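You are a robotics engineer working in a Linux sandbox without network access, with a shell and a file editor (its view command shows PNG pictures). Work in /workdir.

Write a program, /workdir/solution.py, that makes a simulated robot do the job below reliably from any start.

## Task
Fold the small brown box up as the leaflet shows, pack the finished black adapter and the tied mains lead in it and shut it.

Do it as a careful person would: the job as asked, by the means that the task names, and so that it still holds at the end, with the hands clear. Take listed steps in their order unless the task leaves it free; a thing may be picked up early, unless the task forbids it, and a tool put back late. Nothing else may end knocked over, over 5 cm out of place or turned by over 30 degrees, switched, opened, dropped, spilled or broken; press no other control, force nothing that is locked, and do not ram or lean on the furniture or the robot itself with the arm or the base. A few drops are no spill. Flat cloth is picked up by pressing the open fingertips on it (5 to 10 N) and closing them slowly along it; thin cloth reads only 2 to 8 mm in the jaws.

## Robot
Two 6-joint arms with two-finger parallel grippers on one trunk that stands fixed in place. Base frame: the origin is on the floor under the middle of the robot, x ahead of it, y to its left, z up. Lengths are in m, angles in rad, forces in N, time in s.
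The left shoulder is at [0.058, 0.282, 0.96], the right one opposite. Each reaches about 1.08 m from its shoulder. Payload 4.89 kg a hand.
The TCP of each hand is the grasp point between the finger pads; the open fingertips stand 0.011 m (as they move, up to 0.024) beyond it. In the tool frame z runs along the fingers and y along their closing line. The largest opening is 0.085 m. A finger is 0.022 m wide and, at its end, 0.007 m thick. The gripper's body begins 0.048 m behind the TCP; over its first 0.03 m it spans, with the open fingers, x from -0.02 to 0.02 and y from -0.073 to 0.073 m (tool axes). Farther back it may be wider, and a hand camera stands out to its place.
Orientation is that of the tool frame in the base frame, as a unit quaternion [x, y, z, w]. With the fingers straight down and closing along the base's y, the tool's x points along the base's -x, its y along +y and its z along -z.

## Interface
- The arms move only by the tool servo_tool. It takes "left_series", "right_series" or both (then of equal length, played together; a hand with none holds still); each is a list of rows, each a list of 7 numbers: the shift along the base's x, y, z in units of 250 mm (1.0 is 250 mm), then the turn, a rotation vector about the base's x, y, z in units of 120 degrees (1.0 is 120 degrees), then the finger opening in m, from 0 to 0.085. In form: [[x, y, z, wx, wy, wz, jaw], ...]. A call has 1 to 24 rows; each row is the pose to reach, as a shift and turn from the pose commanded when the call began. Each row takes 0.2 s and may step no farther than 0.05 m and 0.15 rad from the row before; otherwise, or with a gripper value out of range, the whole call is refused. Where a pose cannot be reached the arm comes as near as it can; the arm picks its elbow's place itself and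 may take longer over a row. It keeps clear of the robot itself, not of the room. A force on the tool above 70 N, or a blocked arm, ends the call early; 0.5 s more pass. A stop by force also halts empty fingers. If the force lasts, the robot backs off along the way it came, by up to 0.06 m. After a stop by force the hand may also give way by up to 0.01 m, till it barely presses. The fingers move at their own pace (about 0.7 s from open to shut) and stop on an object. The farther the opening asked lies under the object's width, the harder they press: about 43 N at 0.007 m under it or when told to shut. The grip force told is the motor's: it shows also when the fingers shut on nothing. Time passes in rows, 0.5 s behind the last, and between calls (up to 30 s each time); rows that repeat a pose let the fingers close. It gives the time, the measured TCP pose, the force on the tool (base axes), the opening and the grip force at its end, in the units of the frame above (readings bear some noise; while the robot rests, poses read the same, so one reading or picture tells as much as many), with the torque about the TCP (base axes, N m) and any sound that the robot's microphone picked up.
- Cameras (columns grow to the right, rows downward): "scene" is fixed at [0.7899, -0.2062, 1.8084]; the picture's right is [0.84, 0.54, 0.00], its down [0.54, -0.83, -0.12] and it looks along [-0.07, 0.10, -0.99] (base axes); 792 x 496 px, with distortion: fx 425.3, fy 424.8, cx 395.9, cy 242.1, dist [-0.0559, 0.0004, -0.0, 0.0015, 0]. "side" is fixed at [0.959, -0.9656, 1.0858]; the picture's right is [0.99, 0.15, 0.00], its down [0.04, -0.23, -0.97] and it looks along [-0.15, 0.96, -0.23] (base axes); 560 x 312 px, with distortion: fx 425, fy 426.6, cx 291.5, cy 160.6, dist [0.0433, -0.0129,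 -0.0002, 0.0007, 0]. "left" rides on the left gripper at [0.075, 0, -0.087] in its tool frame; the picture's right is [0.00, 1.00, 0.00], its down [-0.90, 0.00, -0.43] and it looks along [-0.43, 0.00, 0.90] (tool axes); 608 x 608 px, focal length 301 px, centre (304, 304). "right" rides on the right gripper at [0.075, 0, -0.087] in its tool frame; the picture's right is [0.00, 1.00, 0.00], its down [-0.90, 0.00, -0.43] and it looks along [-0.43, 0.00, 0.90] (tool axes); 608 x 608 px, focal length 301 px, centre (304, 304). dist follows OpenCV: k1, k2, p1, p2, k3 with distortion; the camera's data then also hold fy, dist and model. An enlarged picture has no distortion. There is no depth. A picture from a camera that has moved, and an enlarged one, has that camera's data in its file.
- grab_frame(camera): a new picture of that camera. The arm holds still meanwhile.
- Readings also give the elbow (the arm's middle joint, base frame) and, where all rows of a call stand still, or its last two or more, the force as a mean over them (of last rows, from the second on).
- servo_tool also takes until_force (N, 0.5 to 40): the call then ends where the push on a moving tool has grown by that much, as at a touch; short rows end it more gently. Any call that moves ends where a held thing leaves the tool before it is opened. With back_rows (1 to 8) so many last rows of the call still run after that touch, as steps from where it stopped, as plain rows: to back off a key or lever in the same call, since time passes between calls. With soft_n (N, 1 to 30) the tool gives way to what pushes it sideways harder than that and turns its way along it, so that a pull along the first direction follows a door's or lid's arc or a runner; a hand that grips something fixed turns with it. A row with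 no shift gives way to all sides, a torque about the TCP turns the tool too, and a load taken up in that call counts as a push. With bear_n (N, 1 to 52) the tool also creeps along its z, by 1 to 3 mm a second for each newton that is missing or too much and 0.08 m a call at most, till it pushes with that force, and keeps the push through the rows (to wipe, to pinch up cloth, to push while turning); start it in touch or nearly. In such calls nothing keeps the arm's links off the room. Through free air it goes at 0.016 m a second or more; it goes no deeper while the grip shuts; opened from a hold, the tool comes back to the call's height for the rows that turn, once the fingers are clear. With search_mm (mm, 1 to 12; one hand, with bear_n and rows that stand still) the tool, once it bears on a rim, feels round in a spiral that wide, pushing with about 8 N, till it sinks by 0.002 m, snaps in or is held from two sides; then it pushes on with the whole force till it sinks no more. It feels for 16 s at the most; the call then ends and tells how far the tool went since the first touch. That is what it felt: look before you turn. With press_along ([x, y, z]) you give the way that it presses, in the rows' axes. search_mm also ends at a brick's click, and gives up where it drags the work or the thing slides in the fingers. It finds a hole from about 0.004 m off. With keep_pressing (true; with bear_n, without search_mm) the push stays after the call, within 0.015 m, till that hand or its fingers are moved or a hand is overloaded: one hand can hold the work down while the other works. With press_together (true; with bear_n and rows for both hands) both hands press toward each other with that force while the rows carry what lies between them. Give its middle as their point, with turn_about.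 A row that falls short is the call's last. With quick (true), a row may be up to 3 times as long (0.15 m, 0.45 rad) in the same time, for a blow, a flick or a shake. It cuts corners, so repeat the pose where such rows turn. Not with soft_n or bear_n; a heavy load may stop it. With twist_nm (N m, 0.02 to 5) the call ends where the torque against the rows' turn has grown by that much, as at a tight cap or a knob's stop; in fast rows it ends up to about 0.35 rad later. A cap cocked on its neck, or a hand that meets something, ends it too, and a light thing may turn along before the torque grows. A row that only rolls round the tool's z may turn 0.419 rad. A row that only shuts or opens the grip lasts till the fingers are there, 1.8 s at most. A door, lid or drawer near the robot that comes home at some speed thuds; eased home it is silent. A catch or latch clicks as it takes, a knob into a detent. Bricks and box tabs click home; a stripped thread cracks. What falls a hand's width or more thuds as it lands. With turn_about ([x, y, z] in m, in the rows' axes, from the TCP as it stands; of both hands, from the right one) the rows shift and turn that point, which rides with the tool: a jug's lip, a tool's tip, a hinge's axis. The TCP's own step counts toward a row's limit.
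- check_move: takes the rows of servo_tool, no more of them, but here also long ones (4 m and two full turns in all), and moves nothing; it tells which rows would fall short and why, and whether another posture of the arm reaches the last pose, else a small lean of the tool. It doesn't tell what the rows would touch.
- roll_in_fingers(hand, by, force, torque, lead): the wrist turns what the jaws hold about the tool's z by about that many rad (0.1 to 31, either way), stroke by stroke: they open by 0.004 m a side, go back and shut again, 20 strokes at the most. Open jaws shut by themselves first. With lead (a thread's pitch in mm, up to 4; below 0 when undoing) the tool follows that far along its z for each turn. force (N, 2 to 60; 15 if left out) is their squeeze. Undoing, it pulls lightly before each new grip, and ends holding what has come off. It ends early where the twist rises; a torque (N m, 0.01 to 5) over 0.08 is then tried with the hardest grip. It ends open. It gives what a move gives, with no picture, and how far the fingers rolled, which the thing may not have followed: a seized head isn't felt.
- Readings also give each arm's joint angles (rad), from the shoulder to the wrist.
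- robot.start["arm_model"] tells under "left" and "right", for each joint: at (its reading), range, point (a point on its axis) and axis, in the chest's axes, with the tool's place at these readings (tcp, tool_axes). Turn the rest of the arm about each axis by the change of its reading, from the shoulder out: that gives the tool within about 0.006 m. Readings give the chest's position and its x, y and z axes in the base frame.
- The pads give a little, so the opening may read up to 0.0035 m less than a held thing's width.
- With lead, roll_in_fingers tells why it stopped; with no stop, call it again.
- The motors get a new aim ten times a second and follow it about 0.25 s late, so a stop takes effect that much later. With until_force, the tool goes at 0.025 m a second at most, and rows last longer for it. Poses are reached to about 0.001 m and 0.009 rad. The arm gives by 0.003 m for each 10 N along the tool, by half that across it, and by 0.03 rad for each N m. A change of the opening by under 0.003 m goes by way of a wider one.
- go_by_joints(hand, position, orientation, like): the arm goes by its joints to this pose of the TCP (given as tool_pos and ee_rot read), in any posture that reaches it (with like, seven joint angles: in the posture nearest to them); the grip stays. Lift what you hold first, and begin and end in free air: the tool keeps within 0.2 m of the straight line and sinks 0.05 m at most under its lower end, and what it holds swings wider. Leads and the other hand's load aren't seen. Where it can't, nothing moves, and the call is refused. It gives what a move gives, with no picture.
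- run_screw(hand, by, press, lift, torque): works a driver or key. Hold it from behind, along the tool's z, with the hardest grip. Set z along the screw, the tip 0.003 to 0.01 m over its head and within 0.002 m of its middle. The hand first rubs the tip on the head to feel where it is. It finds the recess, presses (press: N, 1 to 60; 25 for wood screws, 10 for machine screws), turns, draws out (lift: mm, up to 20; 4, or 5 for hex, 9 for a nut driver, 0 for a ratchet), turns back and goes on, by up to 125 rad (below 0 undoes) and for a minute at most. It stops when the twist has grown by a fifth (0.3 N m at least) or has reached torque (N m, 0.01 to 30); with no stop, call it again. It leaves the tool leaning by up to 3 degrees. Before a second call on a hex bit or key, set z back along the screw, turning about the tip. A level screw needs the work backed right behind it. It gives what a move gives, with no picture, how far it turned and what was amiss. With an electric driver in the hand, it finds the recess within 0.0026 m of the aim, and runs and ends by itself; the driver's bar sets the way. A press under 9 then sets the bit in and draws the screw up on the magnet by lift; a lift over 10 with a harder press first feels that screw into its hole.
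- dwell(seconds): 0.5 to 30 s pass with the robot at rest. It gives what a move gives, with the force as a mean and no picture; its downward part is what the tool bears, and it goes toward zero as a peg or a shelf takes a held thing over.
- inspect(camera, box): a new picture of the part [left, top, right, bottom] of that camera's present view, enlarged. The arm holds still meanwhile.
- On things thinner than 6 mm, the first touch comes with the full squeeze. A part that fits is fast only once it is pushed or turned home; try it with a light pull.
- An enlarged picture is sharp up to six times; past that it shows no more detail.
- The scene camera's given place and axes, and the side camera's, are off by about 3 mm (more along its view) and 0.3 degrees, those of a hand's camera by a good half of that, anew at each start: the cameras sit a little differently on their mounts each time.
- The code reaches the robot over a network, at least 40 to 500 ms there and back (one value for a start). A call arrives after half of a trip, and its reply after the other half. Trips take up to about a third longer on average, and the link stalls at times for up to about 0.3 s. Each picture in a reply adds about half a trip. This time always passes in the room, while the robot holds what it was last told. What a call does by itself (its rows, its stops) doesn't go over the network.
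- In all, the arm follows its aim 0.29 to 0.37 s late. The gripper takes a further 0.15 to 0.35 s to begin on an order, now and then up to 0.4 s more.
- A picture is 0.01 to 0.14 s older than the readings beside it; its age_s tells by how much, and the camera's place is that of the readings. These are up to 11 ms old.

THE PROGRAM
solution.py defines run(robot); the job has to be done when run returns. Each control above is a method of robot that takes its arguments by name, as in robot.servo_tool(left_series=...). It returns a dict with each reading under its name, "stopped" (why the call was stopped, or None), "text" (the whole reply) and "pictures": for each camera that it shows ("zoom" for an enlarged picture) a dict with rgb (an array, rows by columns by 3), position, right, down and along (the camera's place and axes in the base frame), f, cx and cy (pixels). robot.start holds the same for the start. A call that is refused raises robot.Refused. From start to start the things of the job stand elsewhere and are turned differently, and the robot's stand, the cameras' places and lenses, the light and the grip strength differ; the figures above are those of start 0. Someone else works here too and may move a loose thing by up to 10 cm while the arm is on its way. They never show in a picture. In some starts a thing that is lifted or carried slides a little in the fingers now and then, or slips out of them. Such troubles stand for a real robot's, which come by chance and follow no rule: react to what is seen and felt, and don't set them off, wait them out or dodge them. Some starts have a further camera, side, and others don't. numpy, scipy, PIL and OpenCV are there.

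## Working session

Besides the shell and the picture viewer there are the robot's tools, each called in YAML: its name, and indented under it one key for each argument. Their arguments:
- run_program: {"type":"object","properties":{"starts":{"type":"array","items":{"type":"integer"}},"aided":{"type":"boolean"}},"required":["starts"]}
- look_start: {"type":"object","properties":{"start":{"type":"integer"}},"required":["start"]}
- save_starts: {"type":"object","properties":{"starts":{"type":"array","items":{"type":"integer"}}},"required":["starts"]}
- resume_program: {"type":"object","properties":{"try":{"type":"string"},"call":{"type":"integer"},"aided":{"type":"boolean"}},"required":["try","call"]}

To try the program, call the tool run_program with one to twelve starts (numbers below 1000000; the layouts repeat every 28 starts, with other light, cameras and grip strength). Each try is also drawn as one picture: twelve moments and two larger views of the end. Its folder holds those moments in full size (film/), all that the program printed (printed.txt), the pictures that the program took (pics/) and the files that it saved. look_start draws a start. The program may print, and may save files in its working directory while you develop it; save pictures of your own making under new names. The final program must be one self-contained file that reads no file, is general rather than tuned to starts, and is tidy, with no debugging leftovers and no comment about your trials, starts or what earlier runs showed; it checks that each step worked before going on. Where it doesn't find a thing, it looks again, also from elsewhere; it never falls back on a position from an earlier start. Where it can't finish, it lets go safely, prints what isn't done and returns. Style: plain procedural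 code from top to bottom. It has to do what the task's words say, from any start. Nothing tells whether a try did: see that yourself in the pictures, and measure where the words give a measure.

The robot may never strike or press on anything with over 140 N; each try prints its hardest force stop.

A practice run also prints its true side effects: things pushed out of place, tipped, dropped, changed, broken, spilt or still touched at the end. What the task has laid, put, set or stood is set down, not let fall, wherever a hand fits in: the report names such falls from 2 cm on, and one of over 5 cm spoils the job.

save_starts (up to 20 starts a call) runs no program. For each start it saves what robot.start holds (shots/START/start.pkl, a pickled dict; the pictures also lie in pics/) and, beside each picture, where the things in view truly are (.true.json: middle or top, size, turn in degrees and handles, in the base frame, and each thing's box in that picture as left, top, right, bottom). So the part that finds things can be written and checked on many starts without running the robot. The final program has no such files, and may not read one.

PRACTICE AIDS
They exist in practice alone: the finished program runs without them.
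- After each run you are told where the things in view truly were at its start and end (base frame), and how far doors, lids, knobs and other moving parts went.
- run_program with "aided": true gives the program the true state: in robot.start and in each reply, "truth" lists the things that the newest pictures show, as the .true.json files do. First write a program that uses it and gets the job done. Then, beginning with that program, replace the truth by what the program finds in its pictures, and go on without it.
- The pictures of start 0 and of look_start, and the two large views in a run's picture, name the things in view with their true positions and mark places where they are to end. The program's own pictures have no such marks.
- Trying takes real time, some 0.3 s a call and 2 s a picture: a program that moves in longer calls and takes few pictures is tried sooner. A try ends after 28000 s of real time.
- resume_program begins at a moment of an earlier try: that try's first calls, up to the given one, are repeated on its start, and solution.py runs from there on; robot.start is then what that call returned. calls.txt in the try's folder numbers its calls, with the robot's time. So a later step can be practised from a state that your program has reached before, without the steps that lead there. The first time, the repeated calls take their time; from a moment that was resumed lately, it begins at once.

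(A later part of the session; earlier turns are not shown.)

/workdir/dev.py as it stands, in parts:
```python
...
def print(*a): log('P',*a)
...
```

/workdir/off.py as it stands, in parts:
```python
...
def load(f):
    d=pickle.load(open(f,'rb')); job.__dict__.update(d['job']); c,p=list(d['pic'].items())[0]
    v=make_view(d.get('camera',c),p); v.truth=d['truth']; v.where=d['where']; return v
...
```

run_program:
  starts: [148,149,150,151,152,153,154,155]

```text
start 148: the program ran to its end; ended at 888 s after 341 calls; force stops 0; side effects: none; picture: runs/059_start148/film.png
truly, at the start (base frame, m): small brown box middle [0.439, -0.484, 0.741], turned 32.0 degrees; finished black adapter middle [0.532, -0.769, 0.764], turned -90.0 degrees; small brown box inside top [0.438, -0.483, 0.742], turned 32.0 degrees; tied mains lead middle [0.372, -0.047, 0.754], turned 168.0 degrees; white adapter cover middle [0.38, -1.012, 0.749], turned 3.0 degrees; white adapter cover middle [0.474, -1.018, 0.749], turned -2.0 degrees; white adapter cover middle [0.568, -1.01, 0.749], turned 1.0 degrees; white coiled lead middle [0.331, -1.176, 0.745], turned -175.0 degrees; small brown box left front ear middle [0.389, -0.619, 0.741], turned to -0.0 degrees (shut 90.0, open 0.0); open white adapter middle [0.512, -1.155, 0.764], turned -90.0 degrees; small brown box right lid wing middle [0.432, -0.276, 0.741], turned to 0.0 degrees (shut 90.0, open 0.0); small brown box inner wall middle [0.518, -0.612, 0.741], turned to -0.0 degrees (shut 90.0, open 0.0); small brown box right back ear middle [0.488, -0.348, 0.741], turned to 0.0 degrees (shut 90.0, open 0.0); small brown box wall top middle [0.502, -0.586, 0.741], turned to -0.0 degrees (shut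 90.0, open 0.0)
truly, at the end (base frame, m): small brown box middle [0.414, -0.364, 0.741], turned -2.0 degrees; finished black adapter middle [0.413, -0.388, 0.765], turned -91.0 degrees; small brown box inside top [0.414, -0.363, 0.742], turned -2.0 degrees; tied mains lead middle [0.415, -0.329, 0.756], turned -2.0 degrees; small brown box right back ear middle [0.472, -0.306, 0.768], turned to 89.8 degrees (shut 90.0, open 0.0); small brown box lid middle [0.414, -0.361, 0.794], turned to 92.8 degrees (shut 90.0, open 0.0); small brown box back wall middle [0.416, -0.302, 0.769], turned to 90.2 degrees (shut 90.0, open 0.0); small brown box right lid wing middle [0.496, -0.365, 0.773], turned to 92.9 degrees (shut 90.0, open 0.0); small brown box left back ear middle [0.36, -0.302, 0.768], turned to 89.8 degrees (shut 90.0, open 0.0); small brown box right side middle [0.5, -0.367, 0.769], turned to 91.0 degrees (shut 90.0, open 0.0); small brown box wall top middle [0.412, -0.424, 0.797], turned to 93.3 degrees (shut 90.0, open 0.0); small brown box left lid wing middle [0.332, -0.36, 0.773], turned to 91.9 degrees (shut 90.0, open 0.0); leaflet middle [0.686, -0.44, 0.883], turned -90.0 degrees; small brown box left side middle [0.329, -0.361, 0.769], turned to 90.9 degrees (shut 90.0, open 0.0); small brown box right front ear middle [0.468, -0.426, 0.768], turned to 89.6 degrees (shut 90.0, open 0.0); small brown box inner wall middle [0.412, -0.421, 0.769], turned to 85.9 degrees (shut 90.0, open 0.0)
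truly, parts that move: small brown box left front ear turns from 90 (shut) to 0 (open) degrees: -0 at the start, -70.9 to 150 on the way, 89.6 at the end; small brown box right lid wing turns from 90 (shut) to 0 (open) degrees: 0 at the start, 0 to 155.9 on the way, 92.9 at the end; small brown box inner wall turns from 90 (shut) to 0 (open) degrees: -0 at the start, -0 to 104.4 on the way, 85.9 at the end; small brown box right back ear turns from 90 (shut) to 0 (open) degrees: 0 at the start, -74.1 to 149.3 on the way, 89.8 at the end; small brown box wall top turns from 90 (shut) to 0 (open) degrees: -0 at the start, -0 to 102.4 on the way, 93.3 at the end; small brown box back wall turns from 90 (shut) to 0 (open) degrees: -0 at the start, -1 to 90.7 on the way, 90.2 at the end; small brown box left back ear turns from 90 (shut) to 0 (open) degrees: 0 at the start, -70.8 to 150.2 on the way, 89.8 at the end; small brown box right side turns from 90 (shut) to 0 (open) degrees: -0 at the start, -0 to 161.8 on the way, 91 at the end
Trouble as I tried to pack the adapter: stopped in row 13 (right hand): the held thing left the tool; the commanded pose is now the measured one
The box is folded, packed and shut.

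start 149: the program ran to its end; ended at 873 s after 282 calls; force stops 0; side effects: none; picture: runs/059_start149/film.png
truly, at the start (base frame, m): small brown box middle [0.56, -0.099, 0.741], turned -126.0 degrees; finished black adapter middle [1.005, -0.345, 0.764], turned 34.0 degrees; small brown box inside top [0.561, -0.1, 0.742], turned -126.0 degrees; tied mains lead middle [0.482, 0.213, 0.754], turned -124.0 degrees; small brown box left front ear middle [0.555, 0.045, 0.741], turned to -0.0 degrees (shut 90.0, open 0.0); small brown box right lid wing middle [0.644, -0.289, 0.741], turned to 0.0 degrees (shut 90.0, open 0.0); line lamp switch rocker middle [0.767, 0.272, 1.193], turned to 7.0 degrees (shut -7.0, open 7.0); small brown box right back ear middle [0.564, -0.244, 0.741], turned to 0.0 degrees (shut 90.0, open 0.0); small brown box inner wall middle [0.438, -0.01, 0.741], turned to -0.0 degrees (shut 90.0, open 0.0); small brown box left side middle [0.627, -0.007, 0.741], turned to -0.0 degrees (shut 90.0, open 0.0); small brown box wall top middle [0.462, -0.028, 0.741], turned to -0.0 degrees (shut 90.0, open 0.0); small brown box front wall middle [0.487, -0.046, 0.741], turned to -0.0 degrees (shut 90.0, open 0.0); small brown box right side middle [0.492, -0.191, 0.741], turned to -0.0 degrees (shut 90.0, open 0.0); small brown box lid middle [0.702, -0.203, 0.741], turned to -0.0 degrees (shut 90.0, open 0.0); small brown box lid flap middle [0.769, -0.252, 0.741], turned to -0.0 degrees (shut 90.0, open 0.0); small brown box back wall middle [0.632, -0.152, 0.741], turned to -0.0 degrees (shut 90.0, open 0.0)
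truly, at the end (base frame, m): small brown box middle [0.608, -0.073, 0.741], turned -137.0 degrees; finished black adapter middle [0.599, -0.063, 0.765], turned 132.0 degrees; small brown box inside top [0.609, -0.074, 0.742], turned -137.0 degrees; tied mains lead middle [0.632, -0.099, 0.756], turned -136.0 degrees; small brown box wall top middle [0.567, -0.029, 0.797], turned to 87.5 degrees (shut 90.0, open 0.0); small brown box lid flap middle [0.572, -0.034, 0.774], turned to 88.2 degrees (shut 90.0, open 0.0); small brown box front wall middle [0.566, -0.028, 0.769], turned to 89.5 degrees (shut 90.0, open 0.0); small brown box left front ear middle [0.609, 0.009, 0.768], turned to 89.6 degrees (shut 90.0, open 0.0); small brown box inner wall middle [0.569, -0.031, 0.77], turned to 91.8 degrees (shut 90.0, open 0.0); line lamp switch rocker middle [0.767, 0.272, 1.193], turned to 7.0 degrees (shut -7.0, open 7.0); small brown box lid middle [0.612, -0.078, 0.797], turned to 91.7 degrees (shut 90.0, open 0.0); small brown box right front ear middle [0.526, -0.067, 0.768], turned to 89.6 degrees (shut 90.0, open 0.0); small brown box left lid wing middle [0.669, -0.02, 0.777], turned to 92.8 degrees (shut 90.0, open 0.0); leaflet middle [0.879, 0.032, 0.883], turned -45.0 degrees; small brown box left side middle [0.671, -0.016, 0.769], turned to 91.2 degrees (shut 90.0, open 0.0); small brown box right lid wing middle [0.549, -0.13, 0.777], turned to 91.9 degrees (shut 90.0, open 0.0)
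truly, parts that move: small brown box left front ear turns from 90 (shut) to 0 (open) degrees: -0 at the start, -71.4 to 149.8 on the way, 89.6 at the end; small brown box right lid wing turns from 90 (shut) to 0 (open) degrees: 0 at the start, 0 to 154.1 on the way, 91.9 at the end; line lamp switch rocker turns from -7 (shut) to 7 (open) degrees: 7 at the start, 7 to 7 on the way, 7 at the end; small brown box right back ear turns from 90 (shut) to 0 (open) degrees: 0 at the start, -71.6 to 150.1 on the way, 89.6 at the end; small brown box inner wall turns from 90 (shut) to 0 (open) degrees: -0 at the start, -0 to 105.2 on the way, 91.8 at the end; small brown box left side turns from 90 (shut) to 0 (open) degrees: -0 at the start, -0 to 161 on the way, 91.2 at the end; small brown box wall top turns from 90 (shut) to 0 (open) degrees: -0 at the start, -0 to 102.2 on the way, 87.5 at the end; small brown box front wall turns from 90 (shut) to 0 (open) degrees: -0 at the start, -0.1 to 90.5 on the way, 89.5 at the end
The box is folded, packed and shut.

start 150: the program ran to its end; ended at 792 s after 305 calls; force stops 0; side effects: none; picture: runs/059_start150/film.png
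truly, at the start (base frame, m): small brown box middle [0.7, -0.009, 0.741], turned 56.0 degrees; finished black adapter middle [0.915, -0.227, 0.764], turned -128.0 degrees; small brown box inside top [0.699, -0.008, 0.742], turned 56.0 degrees; tied mains lead middle [0.55, 0.319, 0.754], turned -105.0 degrees; line lamp switch rocker middle [0.838, 0.413, 1.193], turned to 7.0 degrees (shut -7.0, open 7.0); small brown box right lid wing middle [0.607, 0.177, 0.741], turned to 0.0 degrees (shut 90.0, open 0.0); small brown box right back ear middle [0.689, 0.136, 0.741], turned to 0.0 degrees (shut 90.0, open 0.0); leaflet middle [0.93, 0.221, 0.883], turned -45.0 degrees; small brown box right side middle [0.763, 0.086, 0.741], turned to -0.0 degrees (shut 90.0, open 0.0); small brown box lid middle [0.553, 0.089, 0.741], turned to -0.0 degrees (shut 90.0, open 0.0); small brown box back wall middle [0.625, 0.041, 0.741], turned to -0.0 degrees (shut 90.0, open 0.0); small brown box lid flap middle [0.484, 0.135, 0.741], turned to -0.0 degrees (shut 90.0, open 0.0); small brown box right front ear middle [0.837, 0.037, 0.741], turned to -0.0 degrees (shut 90.0, open 0.0); small brown box left lid wing middle [0.493, 0.005, 0.741], turned to 0.0 degrees (shut 90.0, open 0.0); small brown box front wall middle [0.775, -0.059, 0.741], turned to -0.0 degrees (shut 90.0, open 0.0); small brown box left back ear middle [0.563, -0.054, 0.741], turned to 0.0 degrees (shut 90.0, open 0.0)
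truly, at the end (base frame, m): small brown box middle [0.717, 0.002, 0.741], turned 35.0 degrees; finished black adapter middle [0.726, -0.014, 0.765], turned -54.0 degrees; small brown box inside top [0.716, 0.003, 0.742], turned 35.0 degrees; tied mains lead middle [0.695, 0.031, 0.756], turned 35.0 degrees; small brown box wall top middle [0.751, -0.047, 0.797], turned to 86.9 degrees (shut 90.0, open 0.0); small brown box lid flap middle [0.748, -0.042, 0.772], turned to 87.4 degrees (shut 90.0, open 0.0); small brown box front wall middle [0.753, -0.049, 0.769], turned to 89.5 degrees (shut 90.0, open 0.0); small brown box inner wall middle [0.75, -0.045, 0.77], turned to 92.3 degrees (shut 90.0, open 0.0); small brown box lid middle [0.713, 0.007, 0.797], turned to 92.5 degrees (shut 90.0, open 0.0); small brown box left front ear middle [0.705, -0.079, 0.768], turned to 89.6 degrees (shut 90.0, open 0.0); small brown box right front ear middle [0.797, -0.014, 0.768], turned to 89.6 degrees (shut 90.0, open 0.0); line lamp switch rocker middle [0.838, 0.413, 1.193], turned to 7.0 degrees (shut -7.0, open 7.0); small brown box left lid wing middle [0.648, -0.043, 0.776], turned to 90.6 degrees (shut 90.0, open 0.0); small brown box right lid wing middle [0.782, 0.052, 0.776], turned to 90.1 degrees (shut 90.0, open 0.0); small brown box left side middle [0.647, -0.047, 0.769], turned to 91.2 degrees (shut 90.0, open 0.0); small brown box right side middle [0.786, 0.051, 0.769], turned to 91.2 degrees (shut 90.0, open 0.0)
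truly, parts that move: line lamp switch rocker turns from -7 (shut) to 7 (open) degrees: 7 at the start, 7 to 7 on the way, 7 at the end; small brown box right lid wing turns from 90 (shut) to 0 (open) degrees: 0 at the start, 0 to 151.8 on the way, 90.1 at the end; small brown box right back ear turns from 90 (shut) to 0 (open) degrees: 0 at the start, -71.3 to 149.6 on the way, 89.6 at the end; small brown box right side turns from 90 (shut) to 0 (open) degrees: -0 at the start, -0 to 161 on the way, 91.2 at the end; small brown box lid turns from 90 (shut) to 0 (open) degrees: -0 at the start, -0.7 to 92.6 on the way, 92.5 at the end; small brown box back wall turns from 90 (shut) to 0 (open) degrees: -0 at the start, -0.2 to 90.4 on the way, 87.9 at the end; small brown box lid flap turns from 90 (shut) to 0 (open) degrees: -0 at the start, -0 to 124.7 on the way, 87.4 at the end; small brown box right front ear turns from 90 (shut) to 0 (open) degrees: -0 at the start, -71.4 to 150.1 on the way, 89.6 at the end
The box is folded, packed and shut.

start 151: the program ran to its end; ended at 890 s after 304 calls; force stops 0; side effects: none; picture: runs/059_start151/film.png
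truly, at the start (base frame, m): small brown box middle [0.474, -0.402, 0.741], turned 3.0 degrees; finished black adapter middle [0.531, -0.71, 0.764], turned 81.0 degrees; small brown box inside top [0.474, -0.401, 0.742], turned 3.0 degrees; tied mains lead middle [0.556, -0.047, 0.754], turned 12.0 degrees; small brown box lid flap middle [0.462, -0.143, 0.741], turned to -0.0 degrees (shut 90.0, open 0.0); small brown box lid middle [0.466, -0.225, 0.741], turned to -0.0 degrees (shut 90.0, open 0.0); small brown box right lid wing middle [0.569, -0.218, 0.741], turned to 0.0 degrees (shut 90.0, open 0.0); small brown box left lid wing middle [0.363, -0.227, 0.741], turned to 0.0 degrees (shut 90.0, open 0.0); white adapter cover middle [0.43, -0.962, 0.749], turned 3.0 degrees; small brown box back wall middle [0.47, -0.312, 0.741], turned to -0.0 degrees (shut 90.0, open 0.0); small brown box left front ear middle [0.364, -0.496, 0.741], turned to -0.0 degrees (shut 90.0, open 0.0); small brown box inner wall middle [0.481, -0.552, 0.741], turned to -0.0 degrees (shut 90.0, open 0.0); small brown box right back ear middle [0.584, -0.308, 0.741], turned to 0.0 degrees (shut 90.0, open 0.0); small brown box left back ear middle [0.356, -0.318, 0.741], turned to 0.0 degrees (shut 90.0, open 0.0); line lamp switch rocker middle [0.835, -0.2, 1.193], turned to 7.0 degrees (shut -7.0, open 7.0); white adapter cover middle [0.524, -0.968, 0.749], turned -2.0 degrees
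truly, at the end (base frame, m): small brown box middle [0.475, -0.313, 0.741], turned -3.0 degrees; finished black adapter middle [0.474, -0.335, 0.765], turned -91.0 degrees; small brown box inside top [0.475, -0.312, 0.742], turned -3.0 degrees; tied mains lead middle [0.475, -0.277, 0.756], turned -3.0 degrees; small brown box lid middle [0.475, -0.308, 0.796], turned to 93.2 degrees (shut 90.0, open 0.0); small brown box right back ear middle [0.534, -0.257, 0.768], turned to 89.6 degrees (shut 90.0, open 0.0); small brown box back wall middle [0.478, -0.25, 0.769], turned to 87.9 degrees (shut 90.0, open 0.0); line lamp switch rocker middle [0.835, -0.2, 1.193], turned to 7.0 degrees (shut -7.0, open 7.0); small brown box left back ear middle [0.422, -0.251, 0.768], turned to 89.6 degrees (shut 90.0, open 0.0); small brown box right lid wing middle [0.556, -0.315, 0.775], turned to 92.6 degrees (shut 90.0, open 0.0); small brown box right side middle [0.56, -0.318, 0.769], turned to 91.2 degrees (shut 90.0, open 0.0); small brown box wall top middle [0.471, -0.373, 0.797], turned to 90.6 degrees (shut 90.0, open 0.0); small brown box left lid wing middle [0.393, -0.307, 0.775], turned to 91.9 degrees (shut 90.0, open 0.0); small brown box left side middle [0.389, -0.309, 0.769], turned to 91.3 degrees (shut 90.0, open 0.0); small brown box lid flap middle [0.472, -0.367, 0.771], turned to 86.8 degrees (shut 90.0, open 0.0); small brown box inner wall middle [0.472, -0.371, 0.769], turned to 88.6 degrees (shut 90.0, open 0.0)
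truly, parts that move: small brown box lid flap turns from 90 (shut) to 0 (open) degrees: -0 at the start, -0 to 125.9 on the way, 86.8 at the end; small brown box lid turns from 90 (shut) to 0 (open) degrees: -0 at the start, -0.7 to 93.2 on the way, 93.2 at the end; small brown box right lid wing turns from 90 (shut) to 0 (open) degrees: 0 at the start, 0 to 155.5 on the way, 92.6 at the end; small brown box left lid wing turns from 90 (shut) to 0 (open) degrees: 0 at the start, 0 to 154.4 on the way, 91.9 at the end; small brown box back wall turns from 90 (shut) to 0 (open) degrees: -0 at the start, -0.1 to 90.5 on the way, 87.9 at the end; small brown box left front ear turns from 90 (shut) to 0 (open) degrees: -0 at the start, -70.1 to 150.4 on the way, 89.6 at the end; small brown box inner wall turns from 90 (shut) to 0 (open) degrees: -0 at the start, -0 to 104.7 on the way, 88.6 at the end; small brown box right back ear turns from 90 (shut) to 0 (open) degrees: 0 at the start, -71.6 to 149.6 on the way, 89.6 at the end
The box is folded, packed and shut.

start 152: the program ran to its end; ended at 810 s after 286 calls; force stops 0; side effects: none; picture: runs/059_start152/film.png
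truly, at the start (base frame, m): small brown box middle [0.651, 0.1, 0.741], turned 27.0 degrees; finished black adapter middle [0.892, -0.21, 0.764], turned -82.0 degrees; small brown box inside top [0.651, 0.101, 0.742], turned 27.0 degrees; tied mains lead middle [0.408, 0.226, 0.754], turned 82.0 degrees; line lamp switch rocker middle [0.767, 0.413, 1.193], turned to 7.0 degrees (shut -7.0, open 7.0); small brown box lid flap middle [0.532, 0.33, 0.741], turned to -0.0 degrees (shut 90.0, open 0.0); small brown box right lid wing middle [0.661, 0.308, 0.741], turned to 0.0 degrees (shut 90.0, open 0.0); small brown box lid middle [0.57, 0.257, 0.741], turned to 0.0 degrees (shut 90.0, open 0.0); small brown box right back ear middle [0.711, 0.232, 0.741], turned to 0.0 degrees (shut 90.0, open 0.0); small brown box back wall middle [0.61, 0.18, 0.741], turned to -0.0 degrees (shut 90.0, open 0.0); small brown box left lid wing middle [0.477, 0.213, 0.741], turned to 0.0 degrees (shut 90.0, open 0.0); leaflet middle [0.884, 0.203, 0.883], turned -46.0 degrees; small brown box left back ear middle [0.509, 0.127, 0.741], turned to 0.0 degrees (shut 90.0, open 0.0); small brown box right side middle [0.753, 0.153, 0.741], turned to -0.0 degrees (shut 90.0, open 0.0)
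truly, at the end (base frame, m): small brown box middle [0.679, -0.01, 0.741], turned 36.0 degrees; finished black adapter middle [0.69, -0.025, 0.765], turned -53.0 degrees; small brown box inside top [0.678, -0.009, 0.742], turned 36.0 degrees; tied mains lead middle [0.654, 0.021, 0.756], turned 35.0 degrees; small brown box wall top middle [0.714, -0.058, 0.797], turned to 87.2 degrees (shut 90.0, open 0.0); small brown box lid flap middle [0.711, -0.053, 0.774], turned to 88.1 degrees (shut 90.0, open 0.0); small brown box right front ear middle [0.76, -0.025, 0.768], turned to 89.6 degrees (shut 90.0, open 0.0); small brown box front wall middle [0.716, -0.06, 0.769], turned to 89.5 degrees (shut 90.0, open 0.0); line lamp switch rocker middle [0.767, 0.413, 1.193], turned to 7.0 degrees (shut -7.0, open 7.0); small brown box inner wall middle [0.713, -0.056, 0.77], turned to 92.0 degrees (shut 90.0, open 0.0); small brown box lid middle [0.676, -0.005, 0.797], turned to 91.8 degrees (shut 90.0, open 0.0); small brown box left front ear middle [0.669, -0.091, 0.769], turned to 89.6 degrees (shut 90.0, open 0.0); small brown box right lid wing middle [0.744, 0.04, 0.776], turned to 92.3 degrees (shut 90.0, open 0.0); small brown box right side middle [0.748, 0.041, 0.769], turned to 91.2 degrees (shut 90.0, open 0.0); small brown box left lid wing middle [0.612, -0.056, 0.776], turned to 92.1 degrees (shut 90.0, open 0.0); small brown box left side middle [0.61, -0.06, 0.769], turned to 90.0 degrees (shut 90.0, open 0.0)
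truly, parts that move: line lamp switch rocker turns from -7 (shut) to 7 (open) degrees: 7 at the start, 7 to 7 on the way, 7 at the end; small brown box lid flap turns from 90 (shut) to 0 (open) degrees: -0 at the start, -0 to 125.8 on the way, 88.1 at the end; small brown box right lid wing turns from 90 (shut) to 0 (open) degrees: 0 at the start, 0 to 155.3 on the way, 92.3 at the end; small brown box lid turns from 90 (shut) to 0 (open) degrees: 0 at the start, -0.7 to 91.8 on the way, 91.8 at the end; small brown box right back ear turns from 90 (shut) to 0 (open) degrees: 0 at the start, -72.3 to 150.7 on the way, 89.6 at the end; small brown box back wall turns from 90 (shut) to 0 (open) degrees: -0 at the start, -0.9 to 90.4 on the way, 87.8 at the end; small brown box left lid wing turns from 90 (shut) to 0 (open) degrees: 0 at the start, 0 to 154.3 on the way, 92.1 at the end; small brown box left back ear turns from 90 (shut) to 0 (open) degrees: 0 at the start, -68.6 to 150.2 on the way, 89.5 at the end
The box is folded, packed and shut.

start 153: the program ran to its end; ended at 841 s after 300 calls; force stops 0; side effects: none; picture: runs/059_start153/film.png
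truly, at the start (base frame, m): small brown box middle [0.443, -0.414, 0.741], turned -7.0 degrees; finished black adapter middle [0.42, -0.696, 0.764], turned 79.0 degrees; small brown box inside top [0.443, -0.412, 0.742], turned -7.0 degrees; tied mains lead middle [0.393, -0.098, 0.754], turned -134.0 degrees; small brown box lid flap middle [0.473, -0.156, 0.741], turned to -0.0 degrees (shut 90.0, open 0.0); small brown box lid middle [0.464, -0.238, 0.741], turned to -0.0 degrees (shut 90.0, open 0.0); small brown box left lid wing middle [0.361, -0.223, 0.741], turned to 0.0 degrees (shut 90.0, open 0.0); white adapter cover middle [0.43, -0.962, 0.749], turned 3.0 degrees; small brown box right lid wing middle [0.567, -0.247, 0.741], turned to 0.0 degrees (shut 90.0, open 0.0); white coiled lead middle [0.381, -1.126, 0.745], turned -175.0 degrees; small brown box back wall middle [0.454, -0.324, 0.741], turned to -0.0 degrees (shut 90.0, open 0.0); small brown box left back ear middle [0.34, -0.312, 0.741], turned to 0.0 degrees (shut 90.0, open 0.0); small brown box right back ear middle [0.566, -0.339, 0.741], turned to 0.0 degrees (shut 90.0, open 0.0); white adapter cover middle [0.524, -0.968, 0.749], turned -2.0 degrees; white coiled lead middle [0.38, -1.212, 0.745], turned 175.0 degrees
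truly, at the end (base frame, m): small brown box middle [0.479, -0.345, 0.741], turned -17.0 degrees; finished black adapter middle [0.474, -0.363, 0.765], turned -106.0 degrees; small brown box inside top [0.479, -0.344, 0.742], turned -17.0 degrees; tied mains lead middle [0.488, -0.31, 0.756], turned -17.0 degrees; small brown box back wall middle [0.497, -0.285, 0.769], turned to 87.9 degrees (shut 90.0, open 0.0); small brown box lid middle [0.48, -0.34, 0.797], turned to 92.4 degrees (shut 90.0, open 0.0); small brown box left back ear middle [0.442, -0.272, 0.768], turned to 89.6 degrees (shut 90.0, open 0.0); small brown box right back ear middle [0.55, -0.304, 0.768], turned to 89.6 degrees (shut 90.0, open 0.0); leaflet middle [0.74, -0.458, 0.883], turned -93.0 degrees; small brown box wall top middle [0.462, -0.403, 0.797], turned to 88.4 degrees (shut 90.0, open 0.0); small brown box right front ear middle [0.515, -0.419, 0.768], turned to 89.6 degrees (shut 90.0, open 0.0); small brown box left lid wing middle [0.4, -0.319, 0.776], turned to 89.8 degrees (shut 90.0, open 0.0); small brown box right lid wing middle [0.557, -0.366, 0.776], turned to 92.8 degrees (shut 90.0, open 0.0); small brown box left side middle [0.397, -0.321, 0.769], turned to 90.6 degrees (shut 90.0, open 0.0); small brown box front wall middle [0.461, -0.405, 0.769], turned to 89.5 degrees (shut 90.0, open 0.0); small brown box lid flap middle [0.463, -0.397, 0.772], turned to 87.5 degrees (shut 90.0, open 0.0)
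truly, parts that move: small brown box lid flap turns from 90 (shut) to 0 (open) degrees: -0 at the start, -0 to 124.8 on the way, 87.5 at the end; small brown box lid turns from 90 (shut) to 0 (open) degrees: -0 at the start, -0.7 to 92.5 on the way, 92.4 at the end; small brown box left lid wing turns from 90 (shut) to 0 (open) degrees: 0 at the start, 0 to 150.8 on the way, 89.8 at the end; small brown box right lid wing turns from 90 (shut) to 0 (open) degrees: 0 at the start, 0 to 155.7 on the way, 92.8 at the end; small brown box back wall turns from 90 (shut) to 0 (open) degrees: -0 at the start, -0.3 to 90.4 on the way, 87.9 at the end; small brown box left back ear turns from 90 (shut) to 0 (open) degrees: 0 at the start, -71.9 to 149.9 on the way, 89.6 at the end; small brown box right back ear turns from 90 (shut) to 0 (open) degrees: 0 at the start, -71.5 to 149.7 on the way, 89.6 at the end; small brown box left side turns from 90 (shut) to 0 (open) degrees: -0 at the start, -0 to 161.2 on the way, 90.6 at the end
The box is folded, packed and shut.

start 154: the program ran to its end; ended at 870 s after 310 calls; force stops 0; side effects: none; picture: runs/059_start154/film.png
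truly, at the start (base frame, m): small brown box middle [0.5, -0.029, 0.741], turned -3.0 degrees; finished black adapter middle [0.645, -0.331, 0.764], turned 110.0 degrees; small brown box inside top [0.5, -0.028, 0.742], turned -3.0 degrees; tied mains lead middle [0.649, 0.309, 0.754], turned 113.0 degrees; small brown box right lid wing middle [0.612, 0.146, 0.741], turned to 0.0 degrees (shut 90.0, open 0.0); leaflet middle [0.786, 0.003, 0.883], turned -91.0 degrees; small brown box lid middle [0.508, 0.148, 0.741], turned to -0.0 degrees (shut 90.0, open 0.0); small brown box right back ear middle [0.618, 0.055, 0.741], turned to 0.0 degrees (shut 90.0, open 0.0); small brown box lid flap middle [0.512, 0.23, 0.741], turned to -0.0 degrees (shut 90.0, open 0.0); small brown box right front ear middle [0.609, -0.123, 0.741], turned to -0.0 degrees (shut 90.0, open 0.0); line lamp switch rocker middle [0.884, 0.2, 1.193], turned to 7.0 degrees (shut -7.0, open 7.0); small brown box inner wall middle [0.493, -0.179, 0.741], turned to -0.0 degrees (shut 90.0, open 0.0); small brown box back wall middle [0.504, 0.061, 0.741], turned to -0.0 degrees (shut 90.0, open 0.0); small brown box wall top middle [0.494, -0.149, 0.741], turned to -0.0 degrees (shut 90.0, open 0.0); small brown box front wall middle [0.496, -0.119, 0.741], turned to -0.0 degrees (shut 90.0, open 0.0); small brown box right side middle [0.614, -0.034, 0.741], turned to -0.0 degrees (shut 90.0, open 0.0)
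truly, at the end (base frame, m): small brown box middle [0.511, -0.064, 0.741], turned -3.0 degrees; finished black adapter middle [0.51, -0.082, 0.765], turned -91.0 degrees; small brown box inside top [0.511, -0.063, 0.742], turned -3.0 degrees; tied mains lead middle [0.512, -0.026, 0.756], turned -3.0 degrees; small brown box wall top middle [0.508, -0.124, 0.797], turned to 87.9 degrees (shut 90.0, open 0.0); small brown box right front ear middle [0.564, -0.127, 0.768], turned to 89.6 degrees (shut 90.0, open 0.0); small brown box lid middle [0.511, -0.058, 0.797], turned to 92.4 degrees (shut 90.0, open 0.0); small brown box lid flap middle [0.508, -0.118, 0.772], turned to 87.5 degrees (shut 90.0, open 0.0); small brown box front wall middle [0.507, -0.126, 0.769], turned to 89.5 degrees (shut 90.0, open 0.0); small brown box inner wall middle [0.508, -0.121, 0.769], turned to 91.3 degrees (shut 90.0, open 0.0); line lamp switch rocker middle [0.884, 0.2, 1.193], turned to 7.0 degrees (shut -7.0, open 7.0); small brown box right lid wing middle [0.592, -0.066, 0.776], turned to 92.6 degrees (shut 90.0, open 0.0); small brown box right side middle [0.596, -0.068, 0.769], turned to 90.5 degrees (shut 90.0, open 0.0); small brown box left front ear middle [0.451, -0.121, 0.768], turned to 89.6 degrees (shut 90.0, open 0.0); small brown box right back ear middle [0.57, -0.007, 0.768], turned to 89.5 degrees (shut 90.0, open 0.0); small brown box left lid wing middle [0.429, -0.057, 0.776], turned to 91.9 degrees (shut 90.0, open 0.0)
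truly, parts that move: small brown box right lid wing turns from 90 (shut) to 0 (open) degrees: 0 at the start, 0 to 156 on the way, 92.6 at the end; small brown box lid turns from 90 (shut) to 0 (open) degrees: -0 at the start, -0.7 to 92.6 on the way, 92.4 at the end; small brown box right back ear turns from 90 (shut) to 0 (open) degrees: 0 at the start, -71.3 to 149.5 on the way, 89.5 at the end; small brown box lid flap turns from 90 (shut) to 0 (open) degrees: -0 at the start, -0 to 124.3 on the way, 87.5 at the end; small brown box right front ear turns from 90 (shut) to 0 (open) degrees: -0 at the start, -71.5 to 150.1 on the way, 89.6 at the end; line lamp switch rocker turns from -7 (shut) to 7 (open) degrees: 7 at the start, 7 to 7 on the way, 7 at the end; small brown box inner wall turns from 90 (shut) to 0 (open) degrees: -0 at the start, -0 to 105.6 on the way, 91.3 at the end; small brown box back wall turns from 90 (shut) to 0 (open) degrees: -0 at the start, -0 to 90.4 on the way, 87.9 at the end
Trouble as I tried to pack the adapter: the fingers did not close on the adapter
Trouble as I tried to pack the lead: stopped in row 13 (left hand): the held thing left the tool; the commanded pose is now the measured one
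The box is folded, packed and shut.

start 155: the program ran to its end; ended at 794 s after 293 calls; force stops 0; side effects: none; picture: runs/059_start155/film.png
truly, at the start (base frame, m): small brown box middle [0.671, -0.029, 0.741], turned 35.0 degrees; finished black adapter middle [0.996, -0.195, 0.764], turned 177.0 degrees; small brown box inside top [0.67, -0.028, 0.742], turned 35.0 degrees; tied mains lead middle [0.476, 0.238, 0.754], turned 68.0 degrees; line lamp switch rocker middle [0.802, 0.378, 1.193], turned to 7.0 degrees (shut -7.0, open 7.0); small brown box left front ear middle [0.628, -0.167, 0.741], turned to -0.0 degrees (shut 90.0, open 0.0); small brown box left side middle [0.577, -0.094, 0.741], turned to -0.0 degrees (shut 90.0, open 0.0); small brown box right lid wing middle [0.653, 0.178, 0.741], turned to 0.0 degrees (shut 90.0, open 0.0); small brown box lid flap middle [0.523, 0.184, 0.741], turned to -0.0 degrees (shut 90.0, open 0.0); small brown box left back ear middle [0.526, -0.021, 0.741], turned to 0.0 degrees (shut 90.0, open 0.0); small brown box lid middle [0.57, 0.116, 0.741], turned to -0.0 degrees (shut 90.0, open 0.0); leaflet middle [0.878, 0.181, 0.883], turned -50.0 degrees; small brown box right back ear middle [0.713, 0.109, 0.741], turned to 0.0 degrees (shut 90.0, open 0.0); small brown box front wall middle [0.722, -0.103, 0.741], turned to -0.0 degrees (shut 90.0, open 0.0); small brown box wall top middle [0.739, -0.128, 0.741], turned to -0.0 degrees (shut 90.0, open 0.0); small brown box inner wall middle [0.756, -0.153, 0.741], turned to -0.0 degrees (shut 90.0, open 0.0)
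truly, at the end (base frame, m): small brown box middle [0.685, -0.029, 0.741], turned 37.0 degrees; finished black adapter middle [0.699, -0.046, 0.765], turned -52.0 degrees; small brown box inside top [0.684, -0.028, 0.742], turned 37.0 degrees; tied mains lead middle [0.665, 0.0, 0.756], turned 37.0 degrees; small brown box wall top middle [0.721, -0.077, 0.797], turned to 87.3 degrees (shut 90.0, open 0.0); line lamp switch rocker middle [0.802, 0.378, 1.193], turned to 7.0 degrees (shut -7.0, open 7.0); small brown box front wall middle [0.723, -0.079, 0.769], turned to 89.5 degrees (shut 90.0, open 0.0); small brown box lid flap middle [0.717, -0.072, 0.772], turned to 87.3 degrees (shut 90.0, open 0.0); small brown box inner wall middle [0.72, -0.074, 0.77], turned to 91.9 degrees (shut 90.0, open 0.0); small brown box right front ear middle [0.766, -0.043, 0.768], turned to 89.6 degrees (shut 90.0, open 0.0); small brown box lid middle [0.682, -0.024, 0.796], turned to 92.7 degrees (shut 90.0, open 0.0); small brown box left front ear middle [0.676, -0.11, 0.768], turned to 89.6 degrees (shut 90.0, open 0.0); small brown box back wall middle [0.647, 0.021, 0.769], turned to 87.9 degrees (shut 90.0, open 0.0); small brown box right lid wing middle [0.748, 0.022, 0.775], turned to 93.4 degrees (shut 90.0, open 0.0); small brown box right back ear middle [0.693, 0.053, 0.768], turned to 89.6 degrees (shut 90.0, open 0.0); small brown box right side middle [0.753, 0.023, 0.769], turned to 91.3 degrees (shut 90.0, open 0.0)
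truly, parts that move: line lamp switch rocker turns from -7 (shut) to 7 (open) degrees: 7 at the start, 7 to 7 on the way, 7 at the end; small brown box left front ear turns from 90 (shut) to 0 (open) degrees: -0 at the start, -68.2 to 150.5 on the way, 89.6 at the end; small brown box left side turns from 90 (shut) to 0 (open) degrees: -0 at the start, -0 to 160.1 on the way, 91.2 at the end; small brown box right lid wing turns from 90 (shut) to 0 (open) degrees: 0 at the start, 0 to 156.6 on the way, 93.4 at the end; small brown box lid flap turns from 90 (shut) to 0 (open) degrees: -0 at the start, -0 to 126.9 on the way, 87.3 at the end; small brown box left back ear turns from 90 (shut) to 0 (open) degrees: 0 at the start, -68.2 to 150.3 on the way, 89.6 at the end; small brown box lid turns from 90 (shut) to 0 (open) degrees: -0 at the start, -0.7 to 92.7 on the way, 92.7 at the end; small brown box right back ear turns from 90 (shut) to 0 (open) degrees: 0 at the start, -69.7 to 150 on the way, 89.6 at the end
The box is folded, packed and shut.
```

```bash
cd /workdir && python3 - <<'E'
import glob,json,cv2,numpy as np
def pics(r): return sorted(glob.glob('runs/%s/pics/*.json'%r))
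rows=[]
for r in ('058_start136','058_start141','059_start154'):
    P=pics(r); low=[i for i,f in enumerate(P) if json.load(open(f)).get('position',[0,0,2])[2]<1.02]
    print(r,[P[i].split('/')[-1][:-5]+str([round(x,2) for x in json.load(open(P[i]))['position'][:2]]) for i in low])
    i=low[0] if r.endswith('136') else low[1] if r.endswith('141') else [k for k in low if int(P[k].split('/')[-1][:3])>250][0]
    cam=P[i].split('_')[-1]
    bef=[f for f in P[:i] if f.endswith(cam)][-1]; aft=[f for f in P[i+1:] if f.endswith(cam)][0]
    row=[]
    for f in (bef,P[i],aft):
        im=cv2.resize(cv2.imread(f[:-4]+'png')[:440],(330,239),interpolation=cv2.INTER_AREA); im=(255*(im/255)**0.7).astype('u1'); cv2.putText(im,r[9:]+' '+f.split('/')[-1][:-5],(3,15),0,0.5,(0,255,255),1); row.append(im)
    rows.append(np.hstack(row))
cv2.imwrite('v/g.png',np.vstack(rows))
E
```

```text
058_start136 ['046_left[0.53, 0.14]', '059_left[0.55, 0.22]', '301_right[0.89, -0.17]', '315_left[0.75, 0.03]', '324_left[0.75, 0.03]', '330_left[0.54, 0.25]', '347_left[0.71, 0.08]']
058_start141 ['025_left[0.46, 0.15]', '182_left[0.32, 0.08]', '194_left[0.53, 0.21]', '309_right[0.93, -0.23]', '325_left[0.71, -0.05]', '334_left[0.7, -0.05]', '341_left[0.54, 0.25]', '357_left[0.66, -0.01]']
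059_start154 ['263_right[0.56, -0.36]', '274_right[0.57, -0.28]', '290_right[0.6, -0.04]', '299_right[0.6, -0.04]', '305_left[0.61, 0.39]', '326_left[0.55, 0.31]', '342_right[0.6, -0.0]']
```

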